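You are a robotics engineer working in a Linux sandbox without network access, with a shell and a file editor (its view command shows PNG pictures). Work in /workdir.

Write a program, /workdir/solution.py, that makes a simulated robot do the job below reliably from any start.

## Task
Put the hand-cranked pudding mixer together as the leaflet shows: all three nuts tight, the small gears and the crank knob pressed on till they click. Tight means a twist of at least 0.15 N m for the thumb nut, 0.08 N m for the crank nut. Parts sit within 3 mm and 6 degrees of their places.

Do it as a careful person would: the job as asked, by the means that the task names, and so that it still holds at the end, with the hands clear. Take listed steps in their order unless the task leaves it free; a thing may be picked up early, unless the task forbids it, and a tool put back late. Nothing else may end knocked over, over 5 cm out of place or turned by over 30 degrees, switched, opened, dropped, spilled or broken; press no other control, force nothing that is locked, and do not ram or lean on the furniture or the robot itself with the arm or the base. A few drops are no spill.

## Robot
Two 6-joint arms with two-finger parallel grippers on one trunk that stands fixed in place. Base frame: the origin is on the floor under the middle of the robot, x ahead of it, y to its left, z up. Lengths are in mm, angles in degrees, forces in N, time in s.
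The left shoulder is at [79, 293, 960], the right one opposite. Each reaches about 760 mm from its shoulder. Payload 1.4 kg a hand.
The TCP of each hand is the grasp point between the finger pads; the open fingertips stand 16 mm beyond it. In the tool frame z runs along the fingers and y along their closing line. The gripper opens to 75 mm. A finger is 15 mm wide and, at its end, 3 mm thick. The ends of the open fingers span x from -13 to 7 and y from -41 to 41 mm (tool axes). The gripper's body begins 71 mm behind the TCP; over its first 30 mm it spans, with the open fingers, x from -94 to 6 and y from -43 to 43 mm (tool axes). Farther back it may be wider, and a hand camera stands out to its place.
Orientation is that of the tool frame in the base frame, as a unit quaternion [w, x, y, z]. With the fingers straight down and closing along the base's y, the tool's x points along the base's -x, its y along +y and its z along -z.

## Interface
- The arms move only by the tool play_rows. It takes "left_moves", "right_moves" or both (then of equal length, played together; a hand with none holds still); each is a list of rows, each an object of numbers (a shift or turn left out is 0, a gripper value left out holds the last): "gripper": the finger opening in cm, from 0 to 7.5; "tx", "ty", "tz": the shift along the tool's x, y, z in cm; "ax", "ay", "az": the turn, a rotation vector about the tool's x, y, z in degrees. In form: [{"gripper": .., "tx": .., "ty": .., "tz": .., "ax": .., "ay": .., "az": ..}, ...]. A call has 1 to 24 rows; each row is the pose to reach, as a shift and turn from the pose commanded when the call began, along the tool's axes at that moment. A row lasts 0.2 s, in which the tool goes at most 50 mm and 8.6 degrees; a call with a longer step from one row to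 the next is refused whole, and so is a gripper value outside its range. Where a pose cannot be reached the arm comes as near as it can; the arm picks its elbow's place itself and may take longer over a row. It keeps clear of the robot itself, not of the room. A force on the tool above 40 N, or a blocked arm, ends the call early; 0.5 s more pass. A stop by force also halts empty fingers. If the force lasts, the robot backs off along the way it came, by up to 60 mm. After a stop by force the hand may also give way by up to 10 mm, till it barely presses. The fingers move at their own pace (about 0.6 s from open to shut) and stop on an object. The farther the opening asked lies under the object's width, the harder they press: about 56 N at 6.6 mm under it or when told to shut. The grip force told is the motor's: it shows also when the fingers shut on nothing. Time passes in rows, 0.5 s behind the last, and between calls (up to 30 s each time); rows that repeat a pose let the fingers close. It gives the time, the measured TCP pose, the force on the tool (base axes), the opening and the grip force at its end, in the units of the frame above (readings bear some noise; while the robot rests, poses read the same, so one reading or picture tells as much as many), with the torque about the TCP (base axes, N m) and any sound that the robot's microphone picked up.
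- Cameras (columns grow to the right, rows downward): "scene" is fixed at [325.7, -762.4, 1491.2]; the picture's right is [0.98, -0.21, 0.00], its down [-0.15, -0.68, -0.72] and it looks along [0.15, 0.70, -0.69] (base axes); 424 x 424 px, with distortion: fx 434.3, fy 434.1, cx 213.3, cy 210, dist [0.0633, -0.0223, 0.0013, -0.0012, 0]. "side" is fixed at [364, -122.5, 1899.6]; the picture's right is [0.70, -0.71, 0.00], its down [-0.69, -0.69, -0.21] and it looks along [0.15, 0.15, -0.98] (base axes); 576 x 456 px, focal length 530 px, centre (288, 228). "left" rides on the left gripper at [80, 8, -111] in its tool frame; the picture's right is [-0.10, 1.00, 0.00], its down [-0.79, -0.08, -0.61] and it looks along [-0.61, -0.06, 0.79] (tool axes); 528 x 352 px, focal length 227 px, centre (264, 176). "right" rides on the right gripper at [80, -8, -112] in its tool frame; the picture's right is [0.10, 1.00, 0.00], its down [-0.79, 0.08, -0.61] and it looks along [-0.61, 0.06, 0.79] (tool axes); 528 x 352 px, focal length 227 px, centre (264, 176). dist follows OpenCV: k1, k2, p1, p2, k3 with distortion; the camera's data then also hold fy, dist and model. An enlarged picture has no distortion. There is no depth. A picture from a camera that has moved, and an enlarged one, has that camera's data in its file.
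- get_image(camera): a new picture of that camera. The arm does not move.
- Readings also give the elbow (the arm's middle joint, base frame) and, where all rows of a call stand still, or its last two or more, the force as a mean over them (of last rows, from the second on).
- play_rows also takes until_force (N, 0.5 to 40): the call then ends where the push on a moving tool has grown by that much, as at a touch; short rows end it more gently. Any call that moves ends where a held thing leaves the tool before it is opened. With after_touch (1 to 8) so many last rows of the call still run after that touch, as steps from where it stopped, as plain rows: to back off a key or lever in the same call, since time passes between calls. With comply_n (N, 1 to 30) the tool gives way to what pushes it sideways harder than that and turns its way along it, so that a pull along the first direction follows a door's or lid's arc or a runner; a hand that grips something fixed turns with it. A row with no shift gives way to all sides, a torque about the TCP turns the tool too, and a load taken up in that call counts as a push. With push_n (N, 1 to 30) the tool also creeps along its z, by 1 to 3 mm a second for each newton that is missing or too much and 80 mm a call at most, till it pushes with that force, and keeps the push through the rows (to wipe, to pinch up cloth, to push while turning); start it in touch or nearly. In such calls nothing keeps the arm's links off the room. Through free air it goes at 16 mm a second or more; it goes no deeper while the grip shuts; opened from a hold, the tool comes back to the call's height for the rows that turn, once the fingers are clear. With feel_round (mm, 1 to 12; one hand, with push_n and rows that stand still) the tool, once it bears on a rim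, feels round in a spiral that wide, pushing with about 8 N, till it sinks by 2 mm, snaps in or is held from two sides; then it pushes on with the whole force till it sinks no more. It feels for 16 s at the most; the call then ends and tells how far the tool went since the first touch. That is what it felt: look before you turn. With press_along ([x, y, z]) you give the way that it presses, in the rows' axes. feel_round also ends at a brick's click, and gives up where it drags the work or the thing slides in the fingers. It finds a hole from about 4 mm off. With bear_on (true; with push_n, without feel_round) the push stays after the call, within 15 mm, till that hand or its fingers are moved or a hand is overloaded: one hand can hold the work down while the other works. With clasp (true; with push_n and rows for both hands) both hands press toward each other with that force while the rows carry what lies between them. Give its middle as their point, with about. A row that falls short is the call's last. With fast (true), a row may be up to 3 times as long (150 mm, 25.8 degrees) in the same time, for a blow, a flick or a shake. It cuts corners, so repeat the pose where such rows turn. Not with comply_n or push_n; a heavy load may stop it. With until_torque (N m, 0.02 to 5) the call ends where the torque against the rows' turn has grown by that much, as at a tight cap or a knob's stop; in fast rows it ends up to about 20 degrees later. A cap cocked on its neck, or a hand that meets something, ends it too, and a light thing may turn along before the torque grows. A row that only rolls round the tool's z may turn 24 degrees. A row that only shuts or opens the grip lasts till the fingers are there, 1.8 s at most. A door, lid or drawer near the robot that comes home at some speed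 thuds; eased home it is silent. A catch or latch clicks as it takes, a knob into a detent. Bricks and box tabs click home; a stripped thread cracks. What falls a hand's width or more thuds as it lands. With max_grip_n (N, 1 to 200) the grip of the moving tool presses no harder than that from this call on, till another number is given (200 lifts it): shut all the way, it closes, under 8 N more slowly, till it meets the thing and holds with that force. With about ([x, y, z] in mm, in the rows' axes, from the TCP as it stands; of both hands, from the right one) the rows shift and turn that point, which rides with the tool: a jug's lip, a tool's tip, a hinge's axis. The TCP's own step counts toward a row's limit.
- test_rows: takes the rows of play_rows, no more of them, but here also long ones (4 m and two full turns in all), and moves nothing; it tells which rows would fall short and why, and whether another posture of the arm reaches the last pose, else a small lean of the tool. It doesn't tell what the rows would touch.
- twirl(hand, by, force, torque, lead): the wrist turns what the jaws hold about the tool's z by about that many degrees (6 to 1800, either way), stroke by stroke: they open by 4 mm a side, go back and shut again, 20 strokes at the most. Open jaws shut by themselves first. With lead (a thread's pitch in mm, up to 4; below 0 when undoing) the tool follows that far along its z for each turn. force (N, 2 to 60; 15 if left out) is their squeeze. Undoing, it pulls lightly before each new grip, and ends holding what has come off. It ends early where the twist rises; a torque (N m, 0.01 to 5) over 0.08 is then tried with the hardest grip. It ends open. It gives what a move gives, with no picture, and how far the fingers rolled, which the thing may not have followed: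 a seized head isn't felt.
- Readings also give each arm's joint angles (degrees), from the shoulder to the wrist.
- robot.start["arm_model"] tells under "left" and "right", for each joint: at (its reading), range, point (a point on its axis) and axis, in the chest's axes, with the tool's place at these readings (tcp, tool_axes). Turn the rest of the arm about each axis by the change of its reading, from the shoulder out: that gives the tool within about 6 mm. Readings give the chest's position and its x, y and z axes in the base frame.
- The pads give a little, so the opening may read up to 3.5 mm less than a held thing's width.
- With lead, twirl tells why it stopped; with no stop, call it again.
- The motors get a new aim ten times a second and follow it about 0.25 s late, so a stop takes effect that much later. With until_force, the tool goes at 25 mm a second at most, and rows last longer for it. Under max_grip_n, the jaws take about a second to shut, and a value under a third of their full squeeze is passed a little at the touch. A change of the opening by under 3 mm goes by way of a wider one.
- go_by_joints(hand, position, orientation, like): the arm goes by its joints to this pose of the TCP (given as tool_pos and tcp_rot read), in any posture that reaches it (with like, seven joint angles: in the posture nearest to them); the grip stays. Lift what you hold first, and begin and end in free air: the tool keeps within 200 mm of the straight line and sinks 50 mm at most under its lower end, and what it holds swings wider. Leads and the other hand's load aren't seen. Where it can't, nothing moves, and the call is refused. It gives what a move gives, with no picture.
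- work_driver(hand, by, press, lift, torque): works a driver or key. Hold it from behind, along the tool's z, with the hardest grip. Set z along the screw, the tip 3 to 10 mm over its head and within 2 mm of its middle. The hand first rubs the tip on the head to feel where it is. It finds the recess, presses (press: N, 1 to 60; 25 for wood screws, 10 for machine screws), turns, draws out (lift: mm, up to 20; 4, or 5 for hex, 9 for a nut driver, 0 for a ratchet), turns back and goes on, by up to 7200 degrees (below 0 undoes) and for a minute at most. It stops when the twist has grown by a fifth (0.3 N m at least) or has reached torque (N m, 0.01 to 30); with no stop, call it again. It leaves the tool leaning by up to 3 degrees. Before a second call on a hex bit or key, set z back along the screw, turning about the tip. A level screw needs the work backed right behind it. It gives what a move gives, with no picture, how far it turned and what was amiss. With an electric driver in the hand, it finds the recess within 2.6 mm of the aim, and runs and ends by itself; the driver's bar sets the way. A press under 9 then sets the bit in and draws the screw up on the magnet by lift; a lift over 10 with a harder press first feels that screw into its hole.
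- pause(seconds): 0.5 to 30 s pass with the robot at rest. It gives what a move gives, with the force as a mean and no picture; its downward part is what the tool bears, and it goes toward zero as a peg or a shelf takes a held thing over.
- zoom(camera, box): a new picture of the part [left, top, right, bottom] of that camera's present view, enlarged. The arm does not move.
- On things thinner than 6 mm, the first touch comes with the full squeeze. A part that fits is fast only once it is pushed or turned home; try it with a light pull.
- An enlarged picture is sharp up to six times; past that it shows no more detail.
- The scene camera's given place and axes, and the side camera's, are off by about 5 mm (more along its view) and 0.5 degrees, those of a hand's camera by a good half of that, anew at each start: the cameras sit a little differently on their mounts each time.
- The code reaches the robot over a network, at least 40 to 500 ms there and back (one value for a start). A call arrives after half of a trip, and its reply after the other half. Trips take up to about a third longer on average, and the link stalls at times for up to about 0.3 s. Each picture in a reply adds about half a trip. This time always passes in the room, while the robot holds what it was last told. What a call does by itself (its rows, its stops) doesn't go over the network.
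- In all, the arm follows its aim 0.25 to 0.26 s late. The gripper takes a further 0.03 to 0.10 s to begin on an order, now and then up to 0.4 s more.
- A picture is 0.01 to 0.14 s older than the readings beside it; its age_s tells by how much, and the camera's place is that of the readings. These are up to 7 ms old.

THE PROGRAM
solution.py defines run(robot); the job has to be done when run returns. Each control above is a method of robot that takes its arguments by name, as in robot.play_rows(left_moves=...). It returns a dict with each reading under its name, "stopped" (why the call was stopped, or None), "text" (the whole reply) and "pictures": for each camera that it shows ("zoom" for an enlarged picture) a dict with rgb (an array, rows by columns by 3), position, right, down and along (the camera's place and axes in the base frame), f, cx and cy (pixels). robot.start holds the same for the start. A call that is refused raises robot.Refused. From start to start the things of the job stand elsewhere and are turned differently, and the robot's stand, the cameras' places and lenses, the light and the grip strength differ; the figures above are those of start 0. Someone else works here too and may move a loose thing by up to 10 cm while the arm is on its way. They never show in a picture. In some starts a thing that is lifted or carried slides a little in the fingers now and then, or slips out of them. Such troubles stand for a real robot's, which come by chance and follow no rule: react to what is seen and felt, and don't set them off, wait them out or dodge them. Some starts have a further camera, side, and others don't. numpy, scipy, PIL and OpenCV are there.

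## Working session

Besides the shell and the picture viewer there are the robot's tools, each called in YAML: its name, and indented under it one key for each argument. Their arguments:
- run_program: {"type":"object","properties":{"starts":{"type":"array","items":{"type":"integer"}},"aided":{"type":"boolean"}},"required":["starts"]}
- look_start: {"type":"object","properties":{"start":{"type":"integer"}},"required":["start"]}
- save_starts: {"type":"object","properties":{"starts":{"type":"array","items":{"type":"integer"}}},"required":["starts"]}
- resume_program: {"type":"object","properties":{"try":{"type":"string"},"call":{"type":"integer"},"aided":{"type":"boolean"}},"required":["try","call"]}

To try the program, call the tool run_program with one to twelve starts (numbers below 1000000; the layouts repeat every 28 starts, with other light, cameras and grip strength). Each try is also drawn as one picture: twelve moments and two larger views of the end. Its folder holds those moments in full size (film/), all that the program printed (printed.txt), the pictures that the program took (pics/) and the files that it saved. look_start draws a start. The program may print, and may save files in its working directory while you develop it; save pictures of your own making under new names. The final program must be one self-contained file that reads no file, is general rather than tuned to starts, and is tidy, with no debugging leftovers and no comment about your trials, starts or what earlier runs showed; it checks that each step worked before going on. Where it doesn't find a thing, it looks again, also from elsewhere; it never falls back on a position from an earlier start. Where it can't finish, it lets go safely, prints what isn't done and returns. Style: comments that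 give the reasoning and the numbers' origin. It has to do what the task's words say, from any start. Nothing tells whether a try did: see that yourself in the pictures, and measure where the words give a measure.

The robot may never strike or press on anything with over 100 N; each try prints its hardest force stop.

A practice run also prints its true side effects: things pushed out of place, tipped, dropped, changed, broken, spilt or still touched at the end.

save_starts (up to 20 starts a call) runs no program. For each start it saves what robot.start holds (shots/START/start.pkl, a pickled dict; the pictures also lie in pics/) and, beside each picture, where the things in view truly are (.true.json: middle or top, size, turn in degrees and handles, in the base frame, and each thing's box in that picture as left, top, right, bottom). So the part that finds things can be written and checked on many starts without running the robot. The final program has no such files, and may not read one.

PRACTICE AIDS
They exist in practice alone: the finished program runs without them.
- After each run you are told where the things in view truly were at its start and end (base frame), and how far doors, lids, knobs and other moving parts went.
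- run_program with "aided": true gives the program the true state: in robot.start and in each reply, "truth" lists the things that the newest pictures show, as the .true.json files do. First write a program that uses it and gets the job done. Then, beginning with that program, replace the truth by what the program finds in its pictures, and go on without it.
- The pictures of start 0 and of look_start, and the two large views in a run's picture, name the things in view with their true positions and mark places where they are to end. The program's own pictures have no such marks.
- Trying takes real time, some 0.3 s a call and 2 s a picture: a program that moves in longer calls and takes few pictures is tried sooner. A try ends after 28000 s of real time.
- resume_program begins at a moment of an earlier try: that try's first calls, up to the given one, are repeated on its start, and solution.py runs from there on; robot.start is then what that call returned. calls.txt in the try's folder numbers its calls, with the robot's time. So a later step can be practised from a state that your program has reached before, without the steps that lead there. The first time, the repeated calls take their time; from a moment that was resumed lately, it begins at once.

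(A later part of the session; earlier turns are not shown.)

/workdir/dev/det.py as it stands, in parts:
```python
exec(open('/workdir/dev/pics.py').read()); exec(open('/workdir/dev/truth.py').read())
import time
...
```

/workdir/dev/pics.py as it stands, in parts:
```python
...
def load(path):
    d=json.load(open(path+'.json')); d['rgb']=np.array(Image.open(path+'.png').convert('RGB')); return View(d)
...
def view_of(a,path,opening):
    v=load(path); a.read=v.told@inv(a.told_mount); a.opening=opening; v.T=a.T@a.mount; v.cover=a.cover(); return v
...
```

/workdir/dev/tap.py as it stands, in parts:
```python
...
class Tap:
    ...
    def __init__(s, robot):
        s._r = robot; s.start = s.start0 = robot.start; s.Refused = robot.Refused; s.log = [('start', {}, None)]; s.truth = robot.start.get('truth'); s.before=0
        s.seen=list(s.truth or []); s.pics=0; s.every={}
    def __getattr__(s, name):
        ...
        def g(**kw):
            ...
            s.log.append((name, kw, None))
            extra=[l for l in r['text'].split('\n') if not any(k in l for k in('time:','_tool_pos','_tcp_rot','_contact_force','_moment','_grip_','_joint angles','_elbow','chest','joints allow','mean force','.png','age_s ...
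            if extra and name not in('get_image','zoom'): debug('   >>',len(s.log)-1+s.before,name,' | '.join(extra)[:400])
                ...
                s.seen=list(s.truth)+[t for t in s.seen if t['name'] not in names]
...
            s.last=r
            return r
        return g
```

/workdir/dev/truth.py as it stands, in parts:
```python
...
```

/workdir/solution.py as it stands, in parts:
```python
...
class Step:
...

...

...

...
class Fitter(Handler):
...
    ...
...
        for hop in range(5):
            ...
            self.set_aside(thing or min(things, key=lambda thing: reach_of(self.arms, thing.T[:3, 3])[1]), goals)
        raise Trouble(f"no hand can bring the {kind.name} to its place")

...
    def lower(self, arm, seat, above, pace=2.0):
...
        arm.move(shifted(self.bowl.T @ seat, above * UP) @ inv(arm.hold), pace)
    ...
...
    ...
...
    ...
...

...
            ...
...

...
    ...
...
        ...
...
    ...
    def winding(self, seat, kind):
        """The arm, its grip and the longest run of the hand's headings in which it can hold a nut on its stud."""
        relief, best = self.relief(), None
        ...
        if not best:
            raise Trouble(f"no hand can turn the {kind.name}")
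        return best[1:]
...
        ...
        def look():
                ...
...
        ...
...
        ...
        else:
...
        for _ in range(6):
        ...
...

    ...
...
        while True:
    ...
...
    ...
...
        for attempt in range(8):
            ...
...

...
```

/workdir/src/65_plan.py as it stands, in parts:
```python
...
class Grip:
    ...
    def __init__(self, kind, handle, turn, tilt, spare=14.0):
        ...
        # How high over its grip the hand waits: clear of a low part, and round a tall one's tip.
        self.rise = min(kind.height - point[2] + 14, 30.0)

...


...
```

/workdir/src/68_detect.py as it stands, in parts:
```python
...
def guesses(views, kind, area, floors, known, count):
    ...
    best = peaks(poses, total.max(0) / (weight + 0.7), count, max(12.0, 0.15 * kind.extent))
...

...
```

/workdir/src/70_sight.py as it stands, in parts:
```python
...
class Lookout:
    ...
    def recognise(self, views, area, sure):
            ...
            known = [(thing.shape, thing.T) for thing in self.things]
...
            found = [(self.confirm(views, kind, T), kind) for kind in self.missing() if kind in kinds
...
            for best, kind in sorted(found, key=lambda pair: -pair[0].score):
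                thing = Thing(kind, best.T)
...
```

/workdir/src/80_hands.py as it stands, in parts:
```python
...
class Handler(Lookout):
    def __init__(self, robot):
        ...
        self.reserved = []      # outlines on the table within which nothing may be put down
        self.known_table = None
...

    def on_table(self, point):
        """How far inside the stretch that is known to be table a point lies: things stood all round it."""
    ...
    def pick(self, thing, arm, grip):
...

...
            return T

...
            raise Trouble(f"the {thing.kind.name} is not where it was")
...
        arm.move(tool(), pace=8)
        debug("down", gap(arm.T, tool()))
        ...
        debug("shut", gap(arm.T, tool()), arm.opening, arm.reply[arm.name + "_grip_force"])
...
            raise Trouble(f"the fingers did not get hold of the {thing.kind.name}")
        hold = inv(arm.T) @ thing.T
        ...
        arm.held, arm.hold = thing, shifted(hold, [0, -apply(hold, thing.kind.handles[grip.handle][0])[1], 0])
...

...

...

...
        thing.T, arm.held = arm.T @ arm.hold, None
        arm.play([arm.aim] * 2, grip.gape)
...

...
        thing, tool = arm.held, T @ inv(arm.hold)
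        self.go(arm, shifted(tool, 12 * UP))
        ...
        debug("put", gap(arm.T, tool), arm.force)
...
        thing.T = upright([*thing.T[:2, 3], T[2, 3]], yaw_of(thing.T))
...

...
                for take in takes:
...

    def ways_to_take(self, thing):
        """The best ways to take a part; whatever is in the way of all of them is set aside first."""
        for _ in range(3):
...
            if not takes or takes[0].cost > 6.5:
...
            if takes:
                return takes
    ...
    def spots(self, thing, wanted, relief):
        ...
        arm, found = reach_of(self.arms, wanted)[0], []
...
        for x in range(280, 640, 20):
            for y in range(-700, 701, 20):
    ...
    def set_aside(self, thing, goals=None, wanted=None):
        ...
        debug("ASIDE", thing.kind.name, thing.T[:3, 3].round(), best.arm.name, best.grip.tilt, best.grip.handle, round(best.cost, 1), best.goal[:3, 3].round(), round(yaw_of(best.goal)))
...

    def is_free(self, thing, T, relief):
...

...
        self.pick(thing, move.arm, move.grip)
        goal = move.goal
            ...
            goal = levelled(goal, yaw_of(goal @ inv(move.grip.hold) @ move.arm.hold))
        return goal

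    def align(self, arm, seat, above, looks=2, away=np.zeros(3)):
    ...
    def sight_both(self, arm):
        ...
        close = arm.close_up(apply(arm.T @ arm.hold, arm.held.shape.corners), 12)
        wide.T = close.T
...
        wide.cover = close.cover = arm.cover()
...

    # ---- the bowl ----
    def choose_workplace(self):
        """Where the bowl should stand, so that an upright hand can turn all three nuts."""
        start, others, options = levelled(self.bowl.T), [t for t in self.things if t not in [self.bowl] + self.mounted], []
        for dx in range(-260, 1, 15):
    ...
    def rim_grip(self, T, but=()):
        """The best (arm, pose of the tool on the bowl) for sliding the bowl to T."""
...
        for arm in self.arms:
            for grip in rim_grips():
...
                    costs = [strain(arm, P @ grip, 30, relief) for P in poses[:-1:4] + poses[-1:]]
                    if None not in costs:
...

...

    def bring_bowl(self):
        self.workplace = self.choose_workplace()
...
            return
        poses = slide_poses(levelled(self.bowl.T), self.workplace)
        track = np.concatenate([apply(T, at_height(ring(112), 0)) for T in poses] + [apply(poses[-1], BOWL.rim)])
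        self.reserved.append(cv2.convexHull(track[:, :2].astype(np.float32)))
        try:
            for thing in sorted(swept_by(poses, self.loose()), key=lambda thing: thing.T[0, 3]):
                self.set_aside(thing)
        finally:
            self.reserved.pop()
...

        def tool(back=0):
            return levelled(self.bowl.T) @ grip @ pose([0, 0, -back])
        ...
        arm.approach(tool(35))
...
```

```bash
cd /workdir && cat > /tmp/sub.py <<'E'
def sub(p,*pairs):
    p='/workdir/'+p
    s=open(p).read()
    for a,b in pairs:
        assert s.count(a)==1,(p,a,s.count(a))
        s=s.replace(a,b)
    open(p,'w').write(s)
def cut(p,a,b,new):
    p='/workdir/'+p
    s=open(p).read(); assert s.count(a)==1,(p,a,s.count(a)); i=s.index(a); j=s.index(b,i+1) if b else len(s)
    open(p,'w').write(s[:i]+new+s[j:])
E
python3 - <<'E'
exec(open('/tmp/sub.py').read())
sub('src/80_hands.py',
('''        self.known_table = None

    def loose(self):
        return [thing for thing in self.things if thing.kind.handles and thing not in self.mounted]
''','''        self.known_table = None
        self.workplace = None   # where the bowl is to stand
        self.tried = []         # (kind, pose of the tool) of all takings so far
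'''),
('''        self.go(arm, hover_over(arm, tool(), grip.rise), grip.gape)
        arm.approach(hover_over(arm, tool(), grip.rise))
        if not self.look_at(arm, thing):
            raise Trouble(f"the {thing.kind.name} is not where it was")
        arm.approach(hover_over(arm, tool(), grip.rise))
''','''        def hover():
            T = hover_over(arm, tool(), grip.rise)
            if T is None:
                raise Trouble(f"the {thing.kind.name} is just out of reach in this grip")
            return T

        self.tried.append((thing.kind, tool()))
        self.go(arm, hover(), grip.gape)
        arm.approach(hover())
        if not self.look_at(arm, thing, 10):
            self.lose(thing)
            raise Trouble(f"the {thing.kind.name} is not where it was")
        arm.approach(hover())
'''),
('''        if not grip.width - 4.5 < arm.opening < grip.width + 2:
''','''        if not grip.holds(arm.opening):
            self.lose(thing)
'''),
('''        self.withdraw(arm, 15)
        view = arm.close_up(apply(arm.T @ arm.hold, thing.shape.corners), 5)
        self.sight_held(arm, view)

    def let_go(self, arm, grip):
        thing = arm.held
''','''        arm.grip = grip
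        if thing.T[2, 3] < TABLE + 9 and norm((thing.T - self.bowl.T)[:2, 3]) > 80:
            thing.home = upright(thing.T[:3, 3], yaw_of(thing.T))
        self.lift(arm)
        self.sight_held(arm, arm.close_up(apply(arm.T @ arm.hold, thing.shape.corners), 12))

    def lift(self, arm):
        """Draw the held part straight up, off the table or off the pin that it is on."""
        points = apply(arm.T @ arm.hold, arm.held.kind.points)
        self.withdraw(arm, max(15, 6 - self.relief([arm.held]).room(points[points[:, 2] < points[:, 2].min() + 4], 0)))
        self.check_hold(arm)

    def check_hold(self, arm):
        if not arm.grip.holds(arm.opening):
            raise Trouble(f"the {arm.held.kind.name} has slipped in the fingers")

    def let_go(self, arm):
        thing, grip = arm.held, arm.grip
'''),
('''    def put_down(self, arm, grip, T):
''','''    def put_down(self, arm, T):
'''),
('''        self.let_go(arm, grip)
        thing.T = upright([*thing.T[:2, 3], T[2, 3]], yaw_of(thing.T))
        self.look_at(arm, thing)

''','''        self.let_go(arm)
        thing.T = upright([*thing.T[:2, 3], T[2, 3]], yaw_of(thing.T))
        if not self.look_at(arm, thing, 10):
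            self.lose(thing)
            raise Trouble(f"the {thing.kind.name} did not stay where it was put down")

    def takes(self, thing, makeshift=False):
        """The ways to take a part, best first. A way that has been tried there counts as worse."""
        takes = takings(self.arms, thing.kind, thing.T, self.relief([thing]), makeshift)
        for kind, tool in self.tried:
            if kind is thing.kind and norm((tool - thing.T)[:3, 3]) < 150:
                for take in takes:
                    apart = gap(thing.T @ inv(take.grip.hold), tool)
                    take.cost += 2.0 * (norm(apart[:3]) < 20 and norm(apart[3:]) < 25)
        return sorted(takes, key=lambda take: take.cost)

'''),
('''            relief = self.relief([thing])
            takes = takings(self.arms, thing.kind, thing.T, relief)
            if not takes or takes[0].cost > 6.5:
                takes = sorted(takes + takings(self.arms, thing.kind, thing.T, relief, True), key=lambda move: move.cost)
''','''            takes = self.takes(thing)
            if not takes or takes[0].cost > 6.5:
                takes = sorted(takes + self.takes(thing, makeshift=True), key=lambda take: take.cost)
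'''),
('''        middle = (thing.kind.rim.min(0) + thing.kind.rim.max(0)) / 2
''','''        middle = thing.kind.middle
'''),
('''        self.carry(thing, best, lambda goal: self.put_down(best.arm, best.grip, goal))
''','''        self.put_down(best.arm, self.take_for(thing, best))
'''),
('''    def carry(self, thing, move, then):
        """Take the part; a round one may end turned otherwise, so that the hand's heading is as planned."""
''','''    def take_for(self, thing, move):
        """Take the part, and return its goal: a round one's is turned so that the hand's heading is as planned."""
'''),
('        return then(goal)\n','        return goal\n'),
('''        wide.T = close.T
        self.sight_held(arm, close)
        wide.cover = close.cover = arm.cover()
        self.sight_mixer([wide, close])
''','''        wide.T = close.T
        self.check_hold(arm)
        if not self.sight_held(arm, close):
            raise Trouble(f"the {arm.held.kind.name} can't be made out in the fingers")
        wide.cover = close.cover = arm.cover()
        if not self.sight_mixer([wide, close]):
            raise Trouble("the bowl is not where it was")
'''),
('[t for t in self.things if t is not self.bowl], []','[t for t in self.things if t not in [self.bowl] + self.mounted], []'),
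('''        relief, poses, found = self.relief([self.bowl, *but]), slide_poses(levelled(self.bowl.T), T), []
        for arm in self.arms:
            for grip in rim_grips():
                if arm.joints_for(shifted(poses[0] @ grip, 45 * UP)) is not None:
''','''        relief, on_bowl = self.relief([self.bowl, *self.mounted, *but]), Relief(self.mounted)
        poses, found = slide_poses(levelled(self.bowl.T), T), []
        for arm in self.arms:
            for grip in rim_grips():
                if (arm.joints_for(shifted(poses[0] @ grip, 45 * UP)) is not None
                        and strain(arm, poses[0] @ grip, 30, on_bowl) is not None):
'''),
('''        poses = slide_poses(levelled(self.bowl.T), self.workplace)
        track''','''        if self.at_workplace():
            return
        poses = slide_poses(levelled(self.bowl.T), self.workplace)
        track'''),
('''    def bring_bowl(self):
''','''    def at_workplace(self):
        miss = gap(self.bowl.T, self.workplace)
        return norm(miss[:2]) < 25 and abs(miss[5]) < 12

    def bring_bowl(self):
'''),
('''        for thing in sorted(swept_by(poses, self.loose()), key=lambda thing: thing.T[0, 3]):
            self.set_aside(thing)
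        self.reserved.pop()
        arm, grip = self.rim_grip(self.workplace)
''','''        try:
            for thing in sorted(swept_by(poses, self.loose()), key=lambda thing: thing.T[0, 3]):
                self.set_aside(thing)
        finally:
            self.reserved.pop()
        found = self.rim_grip(self.workplace)
        if not found:
            raise Trouble("no hand can take the bowl's rim")
        arm, grip = found
'''),
('''        self.sight_mixer([arm.picture()], 6)
        arm.approach(tool(30))
''','''        if not self.sight_mixer([arm.picture()], 6):
            raise Trouble("the bowl is not where it was")
        arm.approach(tool(30))
'''),
('''        self.bowl.T = levelled(arm.T @ held)
''','''        self.shift_mixer(levelled(arm.T @ held))
'''),
('''        self.sight_mixer([arm.picture()], 8)
''','''        self.find_mixer()
        debug("BOWL", gap(self.bowl.T, self.workplace))
'''))
sub('src/65_plan.py',('''        self.rise = min(kind.height - point[2] + 14, 30.0)
''','''        self.rise = min(kind.height - point[2] + 14, 30.0)

    def holds(self, opening):
        """Whether the fingers have shut on the handle; their pads give by up to 3.5 mm."""
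        return self.width - 4.5 < opening < self.width + 2
'''))
sub('src/70_sight.py',('''            found = [(self.confirm(views, kind, T), kind) for kind in self.missing() if kind in kinds
                     for T, _ in guesses(views, kind, area, floors, known, 24)]
''','''            # A tray is nearly square, so each guess of one is also tried the other way round.
            found = [(self.confirm(views, kind, T), kind) for kind in self.missing() if kind in kinds
                     for T in spun(guesses(views, kind, area, floors, known, 24), (0, 90)[:1 + (kind is TRAY)])]
'''))
sub('src/68_detect.py',('return [(T @ pose(-kind.middle), score) for T, score in best]','return [T @ pose(-kind.middle) for T, _ in best]'))
E
cat > src/85_mixer.py <<'E'
# ======================================================================================
# Putting the mixer together
# ======================================================================================

class Step:
    """One picture of the leaflet. The seats are poses on the bowl, or on the part `on`.

    Heights over the seat, from the parts' sizes: at `arrival` the part first comes alongside
    something, at `entry` it meets its pin, and a nut comes to `rest` on its thread. It passes what is
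    alongside `swerve` mm farther out."""

    def __init__(self, kind, seats, entry, arrival=0, on=None, swerve=0, clicks=False, rest=0, pitch=0, torque=0):
        self.kind, self.seats, self.entry, self.arrival = kind, seats, entry, max(entry, arrival)
        self.on, self.swerve, self.clicks = on, swerve, clicks
        self.rest, self.pitch, self.torque = rest, pitch, torque


def pair(x, z):
    return [pose([x, 0, z]), pose([-x, 0, z])]


# The torques are a third over those asked for; at about 0.25 N m the bowl would turn on the table.
STEPS = (
    Step(BEATER, pair(SOCKET, 7), entry=20, arrival=83),
    Step(BRIDGE, [pose([0, 0, 90])], entry=22),
    Step(THUMB_NUT, pair(STUD, 98), entry=14, rest=7.5, pitch=1.25, torque=0.2),
    Step(SMALL_GEAR, pair(SOCKET, 98), entry=13, clicks=True),
    Step(LARGE_GEAR, [pose([0, 0, 98])], entry=45.5),
    Step(COVER, [pose([0, 0, 98])], entry=12, arrival=46),
    Step(CRANK, [pose([0, 0, 24.5])], entry=9.5, arrival=21, on=LARGE_GEAR),
    Step(CRANK_NUT, [pose([0, 0, 133.4])], entry=10.1, rest=6.1, pitch=1.0, torque=0.11),
    Step(KNOB, [pose([THROW, 0, 7.8])], entry=15, on=CRANK, clicks=True),
    Step(LID, [upright([0, 0, 84.5], yaw) for yaw in (0, 180)], entry=5.5, arrival=37, swerve=3),
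)


class Fitter(Handler):

    def seats_of(self, step):
        """The step's seats in the bowl's frame. The gears may have turned, so a part that bears one is looked at."""
        if not step.on:
            return step.seats
        bearer = next(thing for thing in self.mounted if thing.kind is step.on)
        arm = self.find_mixer()
        view = arm.close_up(apply(bearer.T, at_height(ring(2 * bearer.kind.extent), 20)), 3)
        found = self.search(view, bearer, 2, 180)
        debug("bearer", round(found.score, 2), gap(found.T, bearer.T))
        if found.score > 0.4:
            bearer.T = levelled(bearer.T, yaw_of(found.T))
        on_bowl = inv(self.bowl.T) @ bearer.T
        # Of a hexagon's six ways, this is the one along the bridge.
        return [levelled(on_bowl, wrap(yaw_of(on_bowl), bearer.kind.period)) @ seat for seat in step.seats]

    def fetch(self, kind, seats, rise):
        """Take a part of that kind so that it can be brought down on one of the seats from `rise` mm
        above. Returns the arm and the seat."""
        for hop in range(5):
            goals, options = spun([self.bowl.T @ seat for seat in seats], kind.spins), []
            things = [thing for thing in self.loose() if thing.kind is kind]
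            for thing in things:
                move = bringing(self.takes(thing), goals, rise, self.relief([thing]))
                options += [(move, thing)] if move else []
            move, thing = min(options, key=lambda option: option[0].cost, default=(None, None))
            if move and move.cost < 9 + 3 * hop:
                debug("FETCH", kind.name, thing.T[:3, 3].round(), move.arm.name, move.grip.tilt, round(move.cost, 1))
                return move.arm, levelled(inv(self.bowl.T) @ self.take_for(thing, move))
            self.set_aside(thing or min(things, key=lambda thing: reach_of(self.arms, thing.T[:3, 3])[1]), goals)
        raise Trouble(f"no hand can bring the {kind.name} to its place")

    def offset(self, T, seat):
        """The shift and turn of pose T from a seat, along the bowl's axes."""
        return gap(inv(self.bowl.T) @ T, seat)

    def lower(self, arm, seat, above, pace=2.0):
        """Go down to `above` mm over the seat, and see where the held part has got to. The arm gives
        way by about 1 mm to the newton, so aiming too low presses only lightly."""
        arm.move(shifted(self.bowl.T @ seat, above * UP) @ inv(arm.hold), pace)
        return self.sight_offset(arm, seat)

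    def sight_offset(self, arm, seat):
        force = arm.force
        self.sight_both(arm)
        debug("  at", self.offset(arm.T @ arm.hold, seat), "F", force, "true", truth_near(self, arm.held.kind, seat))
        return self.offset(arm.T @ arm.hold, seat)

    def wiggle(self, arm):
        """Rock and twist the held part under the present push, by some 3 mm at its rim."""
        swing = min(math.degrees(3.4 / arm.held.kind.extent), 8)
        part, tool = arm.T @ arm.hold, arm.T
        moves = [np.r_[1.5 * heading(phase), min(swing, 2) * heading(phase + 90) + swing * heading(phase / 2)[1] * UP]
                 for phase in range(0, 721, 40)]
        arm.play([nudged(arm.aim, gap(nudged(part, move) @ inv(arm.hold), tool)) for move in moves] + [arm.aim])

    def press_home(self, arm, seat, step):
        """Bring a part that has started on its pin all the way down. Returns whether it got there."""
        def is_home(offset):
            return offset[2] - step.rest < 1.8 and (norm(offset[3:5]) < 2.5 or step.kind.extent < 30)

        if step.clicks:
            for force in (4, 8, 14, 20):
                if not arm.clicked:
                    arm.play([arm.aim] * 5, push_n=force, press_along=(-UP @ arm.T[:3, :3]).round(3).tolist())
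                    debug("  push", force, arm.force)
            return self.sight_offset(arm, seat)[2] < (3.0 if arm.clicked else 0.8)
        offset = self.offset(arm.T @ arm.hold, seat)
        seat = shifted(seat, offset[:3] * [1, 1, 0])        # the pin now guides it
        for _ in range(8):
            # In stages, so that it can't press with more than 12 N where it catches on the way.
            before, offset = offset[2], self.lower(arm, seat, max(offset[2] - 12, step.rest - 4), 3)
            if not is_home(offset) and offset[2] > before - 8:
                self.wiggle(arm)
                offset = self.sight_offset(arm, seat)
                if not is_home(offset) and offset[2] > before - 2:
                    return False
            if is_home(offset):
                return True
        return False

    def insert(self, arm, seat, step, away):
        """Put the held part on its pin; where it lands on top, lift it and aim again.

        A pin takes a part from about 1 mm off, and sight may err as much. `odds` tells, for each
        offset as seen, how likely it is to be the true place; each miss lowers it there."""
        shifts = np.stack(np.meshgrid(np.arange(-4, 4.1, 0.25), np.arange(-4, 4.1, 0.25), [0.0]), -1)[:, :, 0]
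        odds = (1 + (shifts ** 2).sum(2) / 2.5) ** -2
        arm.clicked = False
        for attempt in range(12):
            best = cv2.GaussianBlur(odds, (0, 0), 3).argmax()       # the arm lands within 0.75 mm of its aim
            aim = shifted(seat, shifts.reshape(-1, 3)[best])
            self.align(arm, aim, step.entry + 5, 1 if attempt else 2, away)
            offset = self.lower(arm, aim, step.entry - 7) + np.r_[(aim - seat)[:3, 3], 0, 0, 0]
            if offset[2] < max(step.entry - 3, (step.entry + step.rest) / 2) and self.press_home(arm, seat, step):
                return
            debug("STUCK", attempt, (aim - seat)[:2, 3], offset[:2])
            odds *= 1 - 0.85 * np.exp(-((shifts[..., :2] - offset[:2]) ** 2).sum(2) / 1.3)
            clear = step.entry + 5 - self.offset(arm.T @ arm.hold, seat)[2]
            arm.play(arm.line(shifted(arm.aim, (clear + arm.read[2, 3] - arm.aim[2, 3]) * UP), 4))
        raise Trouble(f"the {step.kind.name} does not go on")

    def sight_seated(self, arm, thing, seat):
        """Where a part that has been let go truly sits: its offset from the seat, or None if it isn't there."""
        if not self.sight_mixer([arm.picture()]):
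            return None
        view = arm.close_up(apply(thing.T, thing.shape.corners), 6)
        blockers = self.blockers(view, thing.T[:3, 3], [thing])
        starts = thing.T, self.bowl.T @ levelled(seat, yaw_of(inv(self.bowl.T) @ thing.T))
        best = max((fit([view], thing.shape, T, [1, 1, 3, 2, 2, 4], blockers, reach) for T in starts for reach in (1.5, 3)),
                   key=lambda found: found.score)
        debug("SEATED", thing.kind.name, round(best.score, 2), self.offset(best.T, seat), "true", truth_near(self, thing.kind, seat))
        if best.score < 0.35:
            return None
        thing.T = best.T
        return self.offset(best.T, seat)

    def mount(self, step):
        """Fetch a part of the step and put it on a free seat."""
        taken = [apply(inv(self.bowl.T) @ thing.T, thing.kind.middle) for thing in self.mounted if thing.kind is step.kind]
        seats = [seat for seat in self.seats_of(step)
                 if all(norm(apply(seat, step.kind.middle) - middle) > 30 for middle in taken)]
        arm, seat = self.fetch(step.kind, seats, step.arrival + 16)
        thing, passing = arm.held, seat @ pose([0, step.swerve, 0])
        away = (self.bowl.T @ seat)[:3, 1] * (step.swerve > 0)
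        self.go(arm, shifted(self.bowl.T @ passing, (step.arrival + 12) * UP) @ inv(arm.hold))
        if step.arrival > step.entry:
            self.align(arm, passing, step.arrival + 6, 1, away)
            arm.move(shifted(self.bowl.T @ passing, (step.entry + 10) * UP) @ inv(arm.hold), 6)
        self.insert(arm, seat, step, away)
        self.let_go(arm)
        seat = shifted(seat, step.rest * UP)
        offset = self.sight_seated(arm, thing, seat)
        if offset is not None and not arm.clicked and (offset[2] > 2.8 or norm(offset[3:5]) > 5.5 + 10 * (step.kind.extent < 30)):
            raise Trouble(f"the {step.kind.name} does not sit right")
        thing.T = self.bowl.T @ levelled(seat, yaw_of(inv(self.bowl.T) @ thing.T) if step.kind.extent < 60 else None)
        self.mounted.append(thing)

    # ---- nuts ----

    def winding(self, seat, kind):
        """The arm, its grip and the longest run of the hand's headings in which it can hold a nut on its stud."""
        relief, best = self.relief(), None
        for tilt in (0, 10, 20, 30):
            grip = Grip(kind, 1, 0, tilt, 10)
            for arm in self.arms:
                out = self.bowl.T[:3] @ seat[:, 3] - arm.linkage.base
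                run, middle = [], math.degrees(math.atan2(out[1], out[0]))
                for yaw in middle + np.arange(-120, 121, 10):
                    tool = levelled(self.bowl.T @ seat, yaw) @ inv(grip.hold)
                    fits = strain(arm, tool, grip.gape, relief) is not None and all(
                        arm.joints_for(shifted(tool, up * UP), 6) is not None for up in (0, 30))
                    run = run + [yaw] if fits else []
                    if len(run) > 3 and (not best or len(run) - tilt / 4 > best[0]):
                        best = len(run) - tilt / 4, arm, grip, run[-1], run[0]
        if not best:
            raise Trouble(f"no hand can turn the {kind.name}")
        return best[1:]

    def wind(self, nut, step):
        """Screw a nut that rests on its thread down and tight, stroke by stroke, looking after each."""
        seat = min(step.seats, key=lambda seat: norm(self.offset(nut.T, seat)[:3]))
        arm, grip, first, last = self.winding(seat, nut.kind)
        debug("WIND", arm.name, grip.tilt, round(first - last))

        def tool(yaw, above):
            return shifted(levelled(self.bowl.T @ seat, yaw), above * UP) @ inv(grip.hold)

        def sweep(a, b, above, pace, **options):
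            aims = [arm.aim]
            for yaw in np.linspace(a, b, math.ceil(abs(b - a) / pace) + 2)[1:]:
                aims += between(aims[-1], arm.aim_for(tool(yaw, above)), 20)
            stopped = arm.play(aims[1:], **options)
            return stopped, (a + b) / 2 + wrap(yaw_of(arm.T @ grip.hold) - (a + b) / 2)

        def look():
            if not self.sight_mixer([arm.picture()]):
                raise Trouble("the bowl is not where it was")
            if not self.look_at(arm, nut, 2):
                self.lose(nut)
                raise Trouble(f"the {nut.kind.name} is no longer on its stud")
            seen = self.offset(nut.T, seat)[2]
            nut.T = shifted(levelled(self.bowl.T @ seat, yaw_of(nut.T)), max(seen, 0) * UP)
            return seen

        def stroke(height, angle, pace, squeeze, torque):
            """Returns whether the twist has risen by that torque, and the nut's height."""
            arm.play([arm.aim], 0, max_grip_n=squeeze)
            stopped, yaw = sweep(first, first - angle, height - 3, pace, until_torque=torque)
            debug("  stroke", round(first - yaw), bool(stopped), arm.opening, arm.reply[arm.name + "_moment"], (stopped or "")[25:60])
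            height = max(height - step.pitch * (first - yaw) / 360, 0)
            arm.play([arm.aim], grip.gape)
            sweep(yaw, first, height, 7)
            arm.settle()
            nut.T = shifted(levelled(self.bowl.T @ seat, yaw_of(nut.T)), height * UP)
            height = look()
            debug("  height", round(height, 1), truth_near(self, nut.kind, seat))
            return "torque" in (stopped or ""), height

        self.go(arm, tool(first, step.rest + 20), grip.gape)
        arm.approach(tool(first, step.rest + 20))
        height = look()
        arm.move(tool(first, height), pace=6)
        # Twice the strokes that the thread needs. The soft grip slips before the bowl would turn.
        for _ in range(math.ceil(720 * step.rest / step.pitch / (first - last))):
            stopped, height = stroke(height, first - last, 7, 14, 0.08)
            if stopped and height < 1.2:
                break
        else:
            raise Trouble(f"the {nut.kind.name} does not wind down")
        for _ in range(6):
            before = self.bowl.T
            stopped, height = stroke(0, 20, 2, 30, step.torque)
            if stopped or abs(gap(self.bowl.T, before)[5]) > 3:
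                nut.tight = True
                break
        arm.play(arm.line(arm.aim_for(tool(first, 25)), 8), max_grip_n=200)
        if not nut.tight:
            raise Trouble(f"the {nut.kind.name} does not get tight")

    # ---- the whole job ----

    def do(self, step):
        """Whatever is left of a step."""
        while True:
            if self.workplace is None:
                self.bring_bowl()
            done = [thing for thing in self.mounted if thing.kind is step.kind]
            slack = [thing for thing in done if step.pitch and not thing.tight]
            if slack:
                self.wind(slack[0], step)
            elif len(done) < len(step.seats):
                self.mount(step)
            else:
                return
            dump(self, step.kind.name.replace(" ", "") + str(len(done)) + "t" * bool(slack))

    def free_hand(self):
        """Leave the busy hand empty and clear of things. A part that it still holds goes back where it stood."""
        arm = self.busy
        arm.rest()
        arm.adrift = True
        arm.settle()
        if arm.held and arm.opening < 4:
            arm.held.T = arm.T @ arm.hold
            self.lose(arm.held)
            arm.held = None
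        if arm.held:
            self.lift(arm)
            self.put_down(arm, arm.held.home)
        else:
            arm.play([arm.aim] * 2, min(arm.opening + 12, 75), max_grip_n=200)
            self.withdraw(arm, 30)

    def persist(self, job):
        """Do a job; after any trouble, take stock and go on from there."""
        for attempt in range(8):
            try:
                if attempt:
                    self.free_hand()
                    self.find_mixer()
                    if self.workplace is not None and not self.at_workplace():
                        self.workplace = None
                self.find_missing()
                return job()
            except Trouble as trouble:
                print(f"Trying again: {trouble}.")
                debug("TROUBLE", trouble); on_trouble(self)
        raise Trouble("it went wrong too often")


E
cat > src/90_run.py <<'E'
def run(robot):
    robot = Tap(robot)
    fitter, left = Fitter(robot), list(STEPS)
    try:
        fitter.learn_arms()
        fitter.persist(lambda: surveyed(fitter))
        while left:
            fitter.persist(lambda: fitter.do(left[0]))
            left.pop(0)
    except Trouble as trouble:
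        print(f"Giving up: {trouble}. Not fitted: " + ", ".join(step.kind.name for step in left) + ".")
    for job in [fitter.free_hand] * bool(left) + [functools.partial(fitter.park, arm) for arm in fitter.arms]:
        try:
            job()
        except Trouble as trouble:
            print(f"A hand is not quite clear: {trouble}.")
    if not left:
        print("The mixer is put together.")
    debug("THE END", [step.kind.name for step in left]); final_truth(fitter)


E
cat > dev/state.py <<'E'
import base64, zlib
KINDS={k.name:k for k in PARTS+(BOWL,TRAY,TUBE)}
def dump(L,tag):
    th=L.things
    d=dict(things=[(t.kind.name,t.T,t.home,t.tight) for t in th],mounted=[th.index(t) for t in L.mounted],
        start={k:L.robot.start0[k] for k in('arm_model','chest position')},busy=L.arms.index(L.busy),tried=[(k.name,T) for k,T in L.tried],
        arms=[dict({k:getattr(a,k) for k in('errors','aim','lag','tries','mount','told_mount','hold','read','opening')},held=th.index(a.held) if a.held in th else None,
                   grip=a.grip and dict(vars(a.grip),kind=a.grip.kind.name)) for a in L.arms],
        attrs={k:v for k,v in vars(L).items() if isinstance(v,(int,float,bool,np.ndarray,np.floating))})
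    n=len(L.robot.log)-1+L.robot.before
    d['calls']=n; pickle.dump(d,open(f'state_{tag}.pkl','wb')); debug('== STATE',tag,'call',n,'t',round(time.time()-T0))
def load_state(L,d,live=False):
    L.things=[]
    for n,T,home,tight in d['things']:
        t=Thing(KINDS[n],pose(T[:3,3],Rotation.from_matrix(T[:3,:3]).as_matrix())); t.home,t.tight=home,tight; L.things.append(t)
    L.mounted=[L.things[i] for i in d['mounted']]; L.busy=L.arms[d['busy']]; L.tried=[(KINDS[n],T) for n,T in d['tried']]
    L.bowl=[t for t in L.things if t.kind is BOWL][0]; vars(L).update(d['attrs'])
    for a,s in zip(L.arms,d['arms']):
        vars(a).update({k:v for k,v in s.items() if not(live and k in('read','opening'))}); a.held=None if s['held'] is None else L.things[s['held']]; a.told_mounts=[a.told_mount]
        if s['grip']: a.grip=Grip.__new__(Grip); vars(a.grip).update(s['grip'],kind=KINDS[s['grip']['kind']])
    return L
def restore(cls,robot,blob):
    d=pickle.loads(zlib.decompress(base64.b64decode(blob)))
    st=dict(robot._r.pause(seconds=0.5)); st.update(d['start'])
    st['pictures']={n:robot._r.get_image(camera=n)['pictures'][n] for n in('left','right')}
    robot.start=robot.start0=st; robot.before=d['calls']+3
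    return load_state(cls(robot),d,True)
def truth_near(L,kind,seat):
    T=L.robot.seen; b=[t for t in T if t['name']=='mixer bowl']
    if not b: return None
    b=b[0]
    yaw=b['yaw']+np.clip(wrap(yaw_of(L.bowl.T)-b['yaw'],180),-.5,.5)+180*(abs(wrap(yaw_of(L.bowl.T)-b['yaw']))>90)
    B=inv(upright(np.array(b['centre'])-[0,0,56],yaw))
    c=[(gap(B@shifted(true_thing(t).T,(t['centre'][2]-t['size'][2]/2-t['foot_top_z'][0])*UP),seat),t) for t in T if NAMES.get(t['name']) is kind]
    if not c: return None
    g,t=min(c,key=lambda p:norm(p[0][:3]))
    return f"{g[:3].round(1)} y{round(g[5])} t{t['tilt']}"+(f" BOWLTILT {b['tilt']}" if b['tilt'] else '')
T0=time.time(); NT=[0]
def on_trouble(L):
    NT[0]+=1; dump(L,f'trouble{NT[0]}')
    debug('   truth:','; '.join(f"{t['name']} {t['centre']} y{t['yaw']} t{t['tilt']}" for t in L.robot.seen if t['name'] in NAMES and (t['tilt']>4 or NAMES[t['name']] in L.missing() or t['name']=='mixer bowl' or any(a.held and a.held.kind is NAMES[t['name']] for a in L.arms))))
def surveyed(L):
    dump(L,'surveyed')
    tr=[t for t in L.robot.every.values() if t['name'] in NAMES]; b=[t for t in tr if t['name']=='mixer bowl']
    if b:
        off=L.bowl.T[:3,3]+56*UP-b[0]['centre']; tr=[true_thing(t,off) for t in tr]; out=[]
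        for t in L.things:
            e=min([(round(norm((t.T-x.T)[:2,3])),round(wrap(yaw_of(t.T)-yaw_of(x.T),t.kind.period or 1e-6)*(t.kind.period>20))) for x in tr if x.kind is t.kind]+[(999,0)])
            if t.kind is not TUBE and (e[0]>4 or abs(e[1])>4): out.append(f'{t.kind.name} {e}')
        debug('SURVEY off:',out,'missing',[k.name for k in L.missing()])
def final_truth(L):
    if not L.robot.truth: return
    L.robot.get_image(camera='scene')
    for t in L.mounted: debug('FINAL',t.kind.name,truth_near(L,t.kind,inv(L.bowl.T)@t.T))
E
python3 - <<'E'
exec(open('/tmp/sub.py').read())
sub('dev/tap.py',("s.pics=0","s.pics=0; s.every={}"),("            s.last=r\n","                for t in s.truth: s.every[t['name'],tuple(t['centre'][:2])]=t\n            s.last=r\n"),
("'.png','age_s'","'.png','age_s','the torque grew'"))
cut('dev/pics.py','def world','def view_of','''exec(open('/workdir/dev/tap.py').read().split('def debug')[0]); exec(open('/workdir/dev/truth.py').read()); exec(open('/workdir/dev/state.py').read())
def world(path,start=0,cls=Fitter):
    st=pickle.load(open(path,'rb')); r=type('R',(),{})(); r.start=pickle.load(open(f'/workdir/shots/{start}/start.pkl','rb')); r.start.update(st['start']); r.seen=[]
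    return load_state(cls(r),st)
''')
E
cat > dev/build.py <<'E'
#!/usr/bin/env python3
"""build.py [exp.py [state.pkl]]  (dev build)"""
import sys,glob,pickle,base64,zlib,math
src=''.join(open(f).read() for f in sorted(glob.glob('/workdir/src/*.py')))
src+=''.join(open('/workdir/dev/'+f).read() for f in('tap.py','truth.py','state.py'))
if len(sys.argv)>2:
    raw=open(sys.argv[2],'rb').read(); blob=base64.b64encode(zlib.compress(raw)).decode(); print('call',pickle.loads(raw)['calls'])
    src+=f'BLOB={blob!r}\n'
if len(sys.argv)>1: src+=open(sys.argv[1]).read()
compile(src,'solution','exec'); open('/workdir/solution.py','w').write(src)
E
python3 dev/build.py && (python3 -m pyflakes solution.py 2>&1 | head -20); sed -n '/def learn_arms/,/def missing/p' src/70_sight.py | head -5
```

```text
python3.13: No module named pyflakes
    def learn_arms(self):
        """Find the bowl, and learn the arms' errors by seeing it from postures that differ a lot."""
        for arm in self.arms:
            self.park(arm)
        fixed = [View(self.robot.get_image(camera=name)["pictures"][name])
```

```bash
cd /workdir && cat > dev/lint.py <<'E'
import ast,builtins,symtable,sys,re
src=open('/workdir/solution.py').read(); top=symtable.symtable(src,'s','exec')
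known={s.get_name() for s in top.get_symbols() if s.is_assigned() or s.is_imported() or s.is_namespace()}|set(dir(builtins))
def walk(t):
    for s in t.get_symbols():
        if s.is_global() and s.is_referenced() and s.get_name() not in known: print('undefined',s.get_name(),'in',t.get_name())
        if t.get_type()=='function' and s.is_local() and not s.is_referenced() and not s.is_parameter() and s.get_name()!='_' and not any(s.get_name() in [x.get_name() for x in c.get_symbols()] for c in t.get_children()): print('unused',s.get_name(),'in',t.get_name())
    for c in t.get_children(): walk(c)
walk(top)
tree=ast.parse(src)
defs={n.name for n in ast.walk(tree) if isinstance(n,(ast.FunctionDef,ast.ClassDef))}
stores={n.attr for n in ast.walk(tree) if isinstance(n,ast.Attribute) and isinstance(n.ctx,ast.Store)}|{t.id for n in ast.walk(tree) if isinstance(n,ast.ClassDef) for a in n.body if isinstance(a,ast.Assign) for t in ast.walk(a) if isinstance(t,ast.Name)}
for n in ast.walk(tree):
    if isinstance(n,ast.Attribute) and isinstance(n.value,ast.Name) and n.value.id in('self','arm','fitter','step','thing','grip','view','kind','nut') and n.attr not in defs|stores: print('attr?',n.value.id,n.attr,n.lineno)
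for d in sorted(defs|stores):
    if len(re.findall(r'\b'+d+r'\b',src))<2 and d not in('run','__init__'): print('never used',d)
E
python3 dev/lint.py
```

```text
unused x in hand_points
unused k in bowl_shape
unused k in beater_shape
unused outline in underside
unused ys in underside
unused v in agreement
unused image in agreement
unused height in overview
unused fingers in find_mount
unused spread in find_mount
unused tilts in grips_of
unused relief in grips_of
unused shown in usual_outline
unused ways in usual_outline
unused middle in confirm
unused kinds in recognise
unused floors in recognise
unused known in recognise
unused table in find_missing
unused x in find_missing
unused y in find_missing
unused near in find_missing
unused aside in find_missing
unused spread in search
unused back in mixer
unused middle in set_aside
unused spot in set_aside
unused k in align
unused relief in rim_grip
unused on_bowl in seats_of
unused swing in wiggle
unused part in wiggle
unused tool in wiggle
unused taken in mount
unused names in g
unused B in truth_near
unused off in surveyed
never used __getattr__
never used on_plane
never used pics
never used restore
```

run_program:
  starts: [2,5,8,11]
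  aided: true

```text
start 2: the program ran to its end; ended at 3384 s after 2274 calls; force stops 0; side effects: none; picture: runs/034_start2/film.png
truly, at the start (base frame, mm): mixer bowl middle [549.0, 99.0, 776.0], turned -90.0 degrees; wire beater middle [616.0, -82.0, 772.0], turned -59.0 degrees; wire beater middle [322.0, -326.0, 776.0], turned -131.0 degrees; gear bridge middle [382.0, 428.0, 751.0], turned -85.0 degrees; large gear middle [673.0, -215.0, 737.0], turned -26.0 degrees; gear cover middle [442.0, -217.0, 735.0], turned 117.0 degrees; crank arm middle [591.0, -408.0, 731.0], turned -11.0 degrees; splash lid middle [476.0, 469.0, 738.0], turned -85.0 degrees; splash lid middle [574.0, 477.0, 738.0], turned -85.0 degrees; small gear middle [280.0, -150.0, 728.0], turned 27.0 degrees; small gear middle [375.0, 66.0, 728.0], turned -178.0 degrees; thumb nut middle [570.0, -307.0, 731.0], turned -76.0 degrees; thumb nut middle [308.0, -41.0, 727.0], turned 119.0 degrees; crank nut middle [304.0, 227.0, 726.0], turned 118.0 degrees; crank knob middle [383.0, 146.0, 738.0], turned -130.0 degrees; grey gear tray middle [448.0, -196.0, 732.0], turned -90.0 degrees
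truly, at the end (base frame, mm): mixer bowl middle [438.0, 43.0, 776.0], turned -97.0 degrees; wire beater middle [442.0, 79.0, 779.0], turned -37.0 degrees; wire beater middle [433.0, 7.0, 779.0], turned 8.0 degrees; gear bridge middle [438.0, 42.0, 837.0], turned -97.0 degrees; large gear middle [438.0, 42.0, 835.0], turned 22.0 degrees; gear cover middle [438.0, 43.0, 829.0], turned -97.0 degrees; crank arm middle [441.0, 66.0, 854.0], turned 82.0 degrees; splash lid middle [476.0, 469.0, 738.0], turned -85.0 degrees; splash lid middle [574.0, 477.0, 738.0], turned -85.0 degrees; small gear middle [442.0, 79.0, 827.0], turned 113.0 degrees; small gear middle [433.0, 7.0, 827.0], turned -39.0 degrees; thumb nut middle [423.0, -67.0, 825.0], turned 14.0 degrees; thumb nut middle [452.0, 153.0, 825.0], turned 174.0 degrees; crank nut middle [438.0, 43.0, 859.0], turned -93.0 degrees; crank knob middle [408.0, 196.0, 738.0], turned 4.0 degrees; grey lid tray middle [487.0, 437.0, 726.0], turned -85.0 degrees
Trying again: the small gear is not where it was.
Trying again: the bridge does not go on.
Trying again: the left arm has no clear way to [ 279. -146.  768.].
Trying again: the left arm was stopped on its way: stopped in row 8 (left hand): the held thing left the tool; the commanded pose is now the measured one.
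Trying again: the crank nut is no longer on its stud.
Trying again: not to be found: crank nut.
Trying again: not to be found: crank nut.
Trying again: not to be found: crank nut.
Trying again: not to be found: crank nut.
Trying again: not to be found: crank nut.
Trying again: not to be found: crank nut.
Giving up: it went wrong too often. Not fitted: crank nut, crank knob, splash lid.

start 5: the program ran to its end; ended at 1127 s after 706 calls; force stops 0; side effects: hw cover is still touched; picture: runs/034_start5/film.png
truly, at the start (base frame, mm): mixer bowl middle [540.0, 208.0, 776.0], turned -90.0 degrees; wire beater middle [625.0, -167.0, 772.0], turned 39.0 degrees; wire beater middle [537.0, -288.0, 772.0], turned -15.0 degrees; gear bridge middle [312.0, 511.0, 751.0], turned -90.0 degrees; large gear middle [386.0, 232.0, 737.0], turned 88.0 degrees; gear cover middle [448.0, -51.0, 735.0], turned -90.0 degrees; crank arm middle [446.0, -261.0, 731.0], turned 159.0 degrees; splash lid middle [409.0, 542.0, 738.0], turned -90.0 degrees; splash lid middle [507.0, 542.0, 738.0], turned -90.0 degrees; small gear middle [383.0, -58.0, 732.0], turned 97.0 degrees; small gear middle [400.0, 105.0, 728.0], turned 94.0 degrees; thumb nut middle [360.0, -204.0, 731.0], turned -86.0 degrees; thumb nut middle [300.0, 173.0, 727.0], turned 173.0 degrees; crank knob middle [400.0, 288.0, 738.0], turned 33.0 degrees; grey lid tray middle [417.0, 510.0, 726.0], turned -90.0 degrees; grey gear tray middle [448.0, -96.0, 732.0], turned -90.0 degrees
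truly, at the end (base frame, mm): mixer bowl middle [396.0, 129.0, 776.0], turned -97.0 degrees; wire beater middle [401.0, 165.0, 779.0], turned 83.0 degrees; wire beater middle [392.0, 93.0, 779.0], turned 22.0 degrees; gear bridge middle [397.0, 129.0, 837.0], turned -97.0 degrees; large gear middle [397.0, 129.0, 835.0], turned 23.0 degrees; gear cover middle [214.0, 491.0, 983.0], turned 50.0 degrees; crank arm middle [446.0, -261.0, 731.0], turned 159.0 degrees; splash lid middle [409.0, 542.0, 738.0], turned -90.0 degrees; splash lid middle [507.0, 542.0, 738.0], turned -90.0 degrees; small gear middle [401.0, 165.0, 827.0], turned -112.0 degrees; small gear middle [392.0, 93.0, 827.0], turned 68.0 degrees; thumb nut middle [383.0, 19.0, 825.0], turned -85.0 degrees; thumb nut middle [410.0, 239.0, 825.0], turned -167.0 degrees; crank nut middle [551.0, 402.0, 730.0], turned 166.0 degrees; crank knob middle [400.0, 288.0, 738.0], turned 33.0 degrees; grey lid tray middle [417.0, 510.0, 726.0], turned -90.0 degrees
Trying again: the left arm has no clear way to [397. 130. 900.].
Trying again: the left arm has no clear way to [449. -50. 759.].
Trying again: the left arm has no clear way to [449. -50. 759.].
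Trying again: the left arm has no clear way to [449. -50. 759.].
Trying again: the left arm has no clear way to [449. -50. 759.].
Trying again: the left arm has no clear way to [449. -50. 759.].
Trying again: the left arm has no clear way to [449. -50. 759.].
Trying again: the left arm has no clear way to [449. -50. 759.].
Giving up: it went wrong too often. Not fitted: cover, crank arm, crank nut, crank knob, splash lid.
A hand is not quite clear: the left arm has no clear way to [449. -50. 759.].

start 8: the program ran to its end; ended at 2978 s after 2125 calls; force stops 0; side effects: none; picture: runs/034_start8/film.png
truly, at the start (base frame, mm): mixer bowl middle [548.0, 44.0, 776.0], turned -90.0 degrees; wire beater middle [690.0, -293.0, 772.0], turned 150.0 degrees; wire beater middle [284.0, -270.0, 772.0], turned -146.0 degrees; gear bridge middle [339.0, 329.0, 751.0], turned -86.0 degrees; large gear middle [646.0, -195.0, 737.0], turned 177.0 degrees; gear cover middle [443.0, -297.0, 735.0], turned 83.0 degrees; crank arm middle [453.0, -410.0, 731.0], turned 171.0 degrees; splash lid middle [434.0, 368.0, 738.0], turned -86.0 degrees; splash lid middle [532.0, 376.0, 738.0], turned -86.0 degrees; small gear middle [619.0, -261.0, 728.0], turned 17.0 degrees; small gear middle [375.0, -368.0, 732.0], turned 88.0 degrees; thumb nut middle [302.0, -4.0, 727.0], turned 70.0 degrees; thumb nut middle [361.0, -438.0, 727.0], turned 99.0 degrees; crank nut middle [324.0, 53.0, 726.0], turned 33.0 degrees; crank knob middle [400.0, -43.0, 738.0], turned -13.0 degrees; grey gear tray middle [448.0, -246.0, 732.0], turned -90.0 degrees
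truly, at the end (base frame, mm): mixer bowl middle [398.0, 94.0, 776.0], turned -106.0 degrees; wire beater middle [408.0, 129.0, 779.0], turned -166.0 degrees; wire beater middle [388.0, 60.0, 779.0], turned -107.0 degrees; gear bridge middle [398.0, 94.0, 837.0], turned -106.0 degrees; large gear middle [398.0, 94.0, 835.0], turned -151.0 degrees; gear cover middle [399.0, 94.0, 829.0], turned 74.0 degrees; crank arm middle [397.0, 70.0, 854.0], turned -92.0 degrees; splash lid middle [458.0, 76.0, 818.0], turned -106.0 degrees; splash lid middle [518.0, 362.0, 738.0], turned -84.0 degrees; small gear middle [388.0, 60.0, 827.0], turned 74.0 degrees; small gear middle [408.0, 129.0, 827.0], turned -121.0 degrees; thumb nut middle [429.0, 201.0, 825.0], turned 57.0 degrees; thumb nut middle [367.0, -12.0, 825.0], turned 155.0 degrees; crank nut middle [398.0, 94.0, 860.0], turned -8.0 degrees; crank knob middle [396.0, 43.0, 868.0], turned -31.0 degrees; grey lid tray middle [444.0, 337.0, 726.0], turned -86.0 degrees
Trying again: the crank nut is not where it was.
Trying again: the crank arm does not go on.
Trying again: the crank arm does not go on.
Trying again: the crank arm does not go on.
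Trying again: the crank arm does not go on.
Trying again: the crank arm does not go on.
Trying again: the left arm has no clear way to [289. -42. 769.].
Trying again: the crank knob is not where it was.
Trying again: the crank knob is not where it was.
Trying again: the bowl is not where it was.
Trying again: the crank knob is not where it was.
Trying again: the right arm has no clear way to [406. -54. 784.].
Trying again: the left arm has no clear way to [465.  76. 880.].
Trying again: the left arm has no clear way to [465.  77. 882.].
Trying again: the left arm has no clear way to [465.  77. 882.].
Trying again: the left arm has no clear way to [466.  77. 881.].
Trying again: the left arm has no clear way to [464.  76. 882.].
Trying again: the left arm has no clear way to [464.  76. 882.].
Trying again: the left arm has no clear way to [464.  76. 882.].
Trying again: the splash lid can't be made out in the fingers.
Giving up: it went wrong too often. Not fitted: splash lid.

start 11: the program ran to its end; ended at 2538 s after 1787 calls; force stops 0; side effects: none; picture: runs/034_start11/film.png
truly, at the start (base frame, mm): mixer bowl middle [602.0, 29.0, 776.0], turned -172.0 degrees; wire beater middle [457.0, -275.0, 776.0], turned 3.0 degrees; wire beater middle [718.0, -202.0, 772.0], turned 113.0 degrees; gear bridge middle [477.0, 379.0, 751.0], turned -95.0 degrees; large gear middle [404.0, -13.0, 737.0], turned -36.0 degrees; gear cover middle [548.0, -201.0, 735.0], turned -90.0 degrees; crank arm middle [587.0, -409.0, 731.0], turned 24.0 degrees; splash lid middle [576.0, 402.0, 738.0], turned -95.0 degrees; splash lid middle [674.0, 393.0, 738.0], turned -95.0 degrees; small gear middle [466.0, -415.0, 728.0], turned 61.0 degrees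; small gear middle [380.0, -73.0, 728.0], turned 81.0 degrees; thumb nut middle [474.0, -172.0, 731.0], turned 46.0 degrees; thumb nut middle [417.0, -143.0, 731.0], turned 25.0 degrees; crank nut middle [384.0, 339.0, 726.0], turned -130.0 degrees; crank knob middle [433.0, 131.0, 738.0], turned -80.0 degrees; grey gear tray middle [548.0, -246.0, 732.0], turned -90.0 degrees
truly, at the end (base frame, mm): mixer bowl middle [413.0, 55.0, 776.0], turned -128.0 degrees; wire beater middle [391.0, 27.0, 779.0], turned 97.0 degrees; wire beater middle [436.0, 83.0, 779.0], turned 126.0 degrees; gear bridge middle [413.0, 55.0, 837.0], turned -129.0 degrees; large gear middle [413.0, 55.0, 835.0], turned -64.0 degrees; gear cover middle [412.0, 55.0, 829.0], turned -129.0 degrees; crank arm middle [426.0, 75.0, 853.0], turned 58.0 degrees; splash lid middle [580.0, 409.0, 738.0], turned -96.0 degrees; splash lid middle [674.0, 393.0, 738.0], turned -95.0 degrees; small gear middle [391.0, 27.0, 827.0], turned 128.0 degrees; small gear middle [436.0, 83.0, 827.0], turned 172.0 degrees; thumb nut middle [345.0, -32.0, 825.0], turned 38.0 degrees; thumb nut middle [482.0, 142.0, 825.0], turned 53.0 degrees; crank nut middle [413.0, 55.0, 860.0], turned -133.0 degrees; crank knob middle [440.0, 98.0, 868.0], turned -5.0 degrees
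Trying again: the thumb nut does not wind down.
Trying again: the thumb nut does not wind down.
Trying again: the thumb nut does not wind down.
Trying again: the small gear can't be made out in the fingers.
Trying again: the small gear can't be made out in the fingers.
Trying again: the small gear can't be made out in the fingers.
Trying again: the splash lid can't be made out in the fingers.
Trying again: the splash lid can't be made out in the fingers.
Trying again: the left arm has no clear way to [459.  17. 882.].
Trying again: the left arm has no clear way to [459.  18. 884.].
Trying again: the splash lid can't be made out in the fingers.
Trying again: the splash lid can't be made out in the fingers.
Trying again: the splash lid can't be made out in the fingers.
Trying again: the splash lid can't be made out in the fingers.
Giving up: it went wrong too often. Not fitted: splash lid.
```

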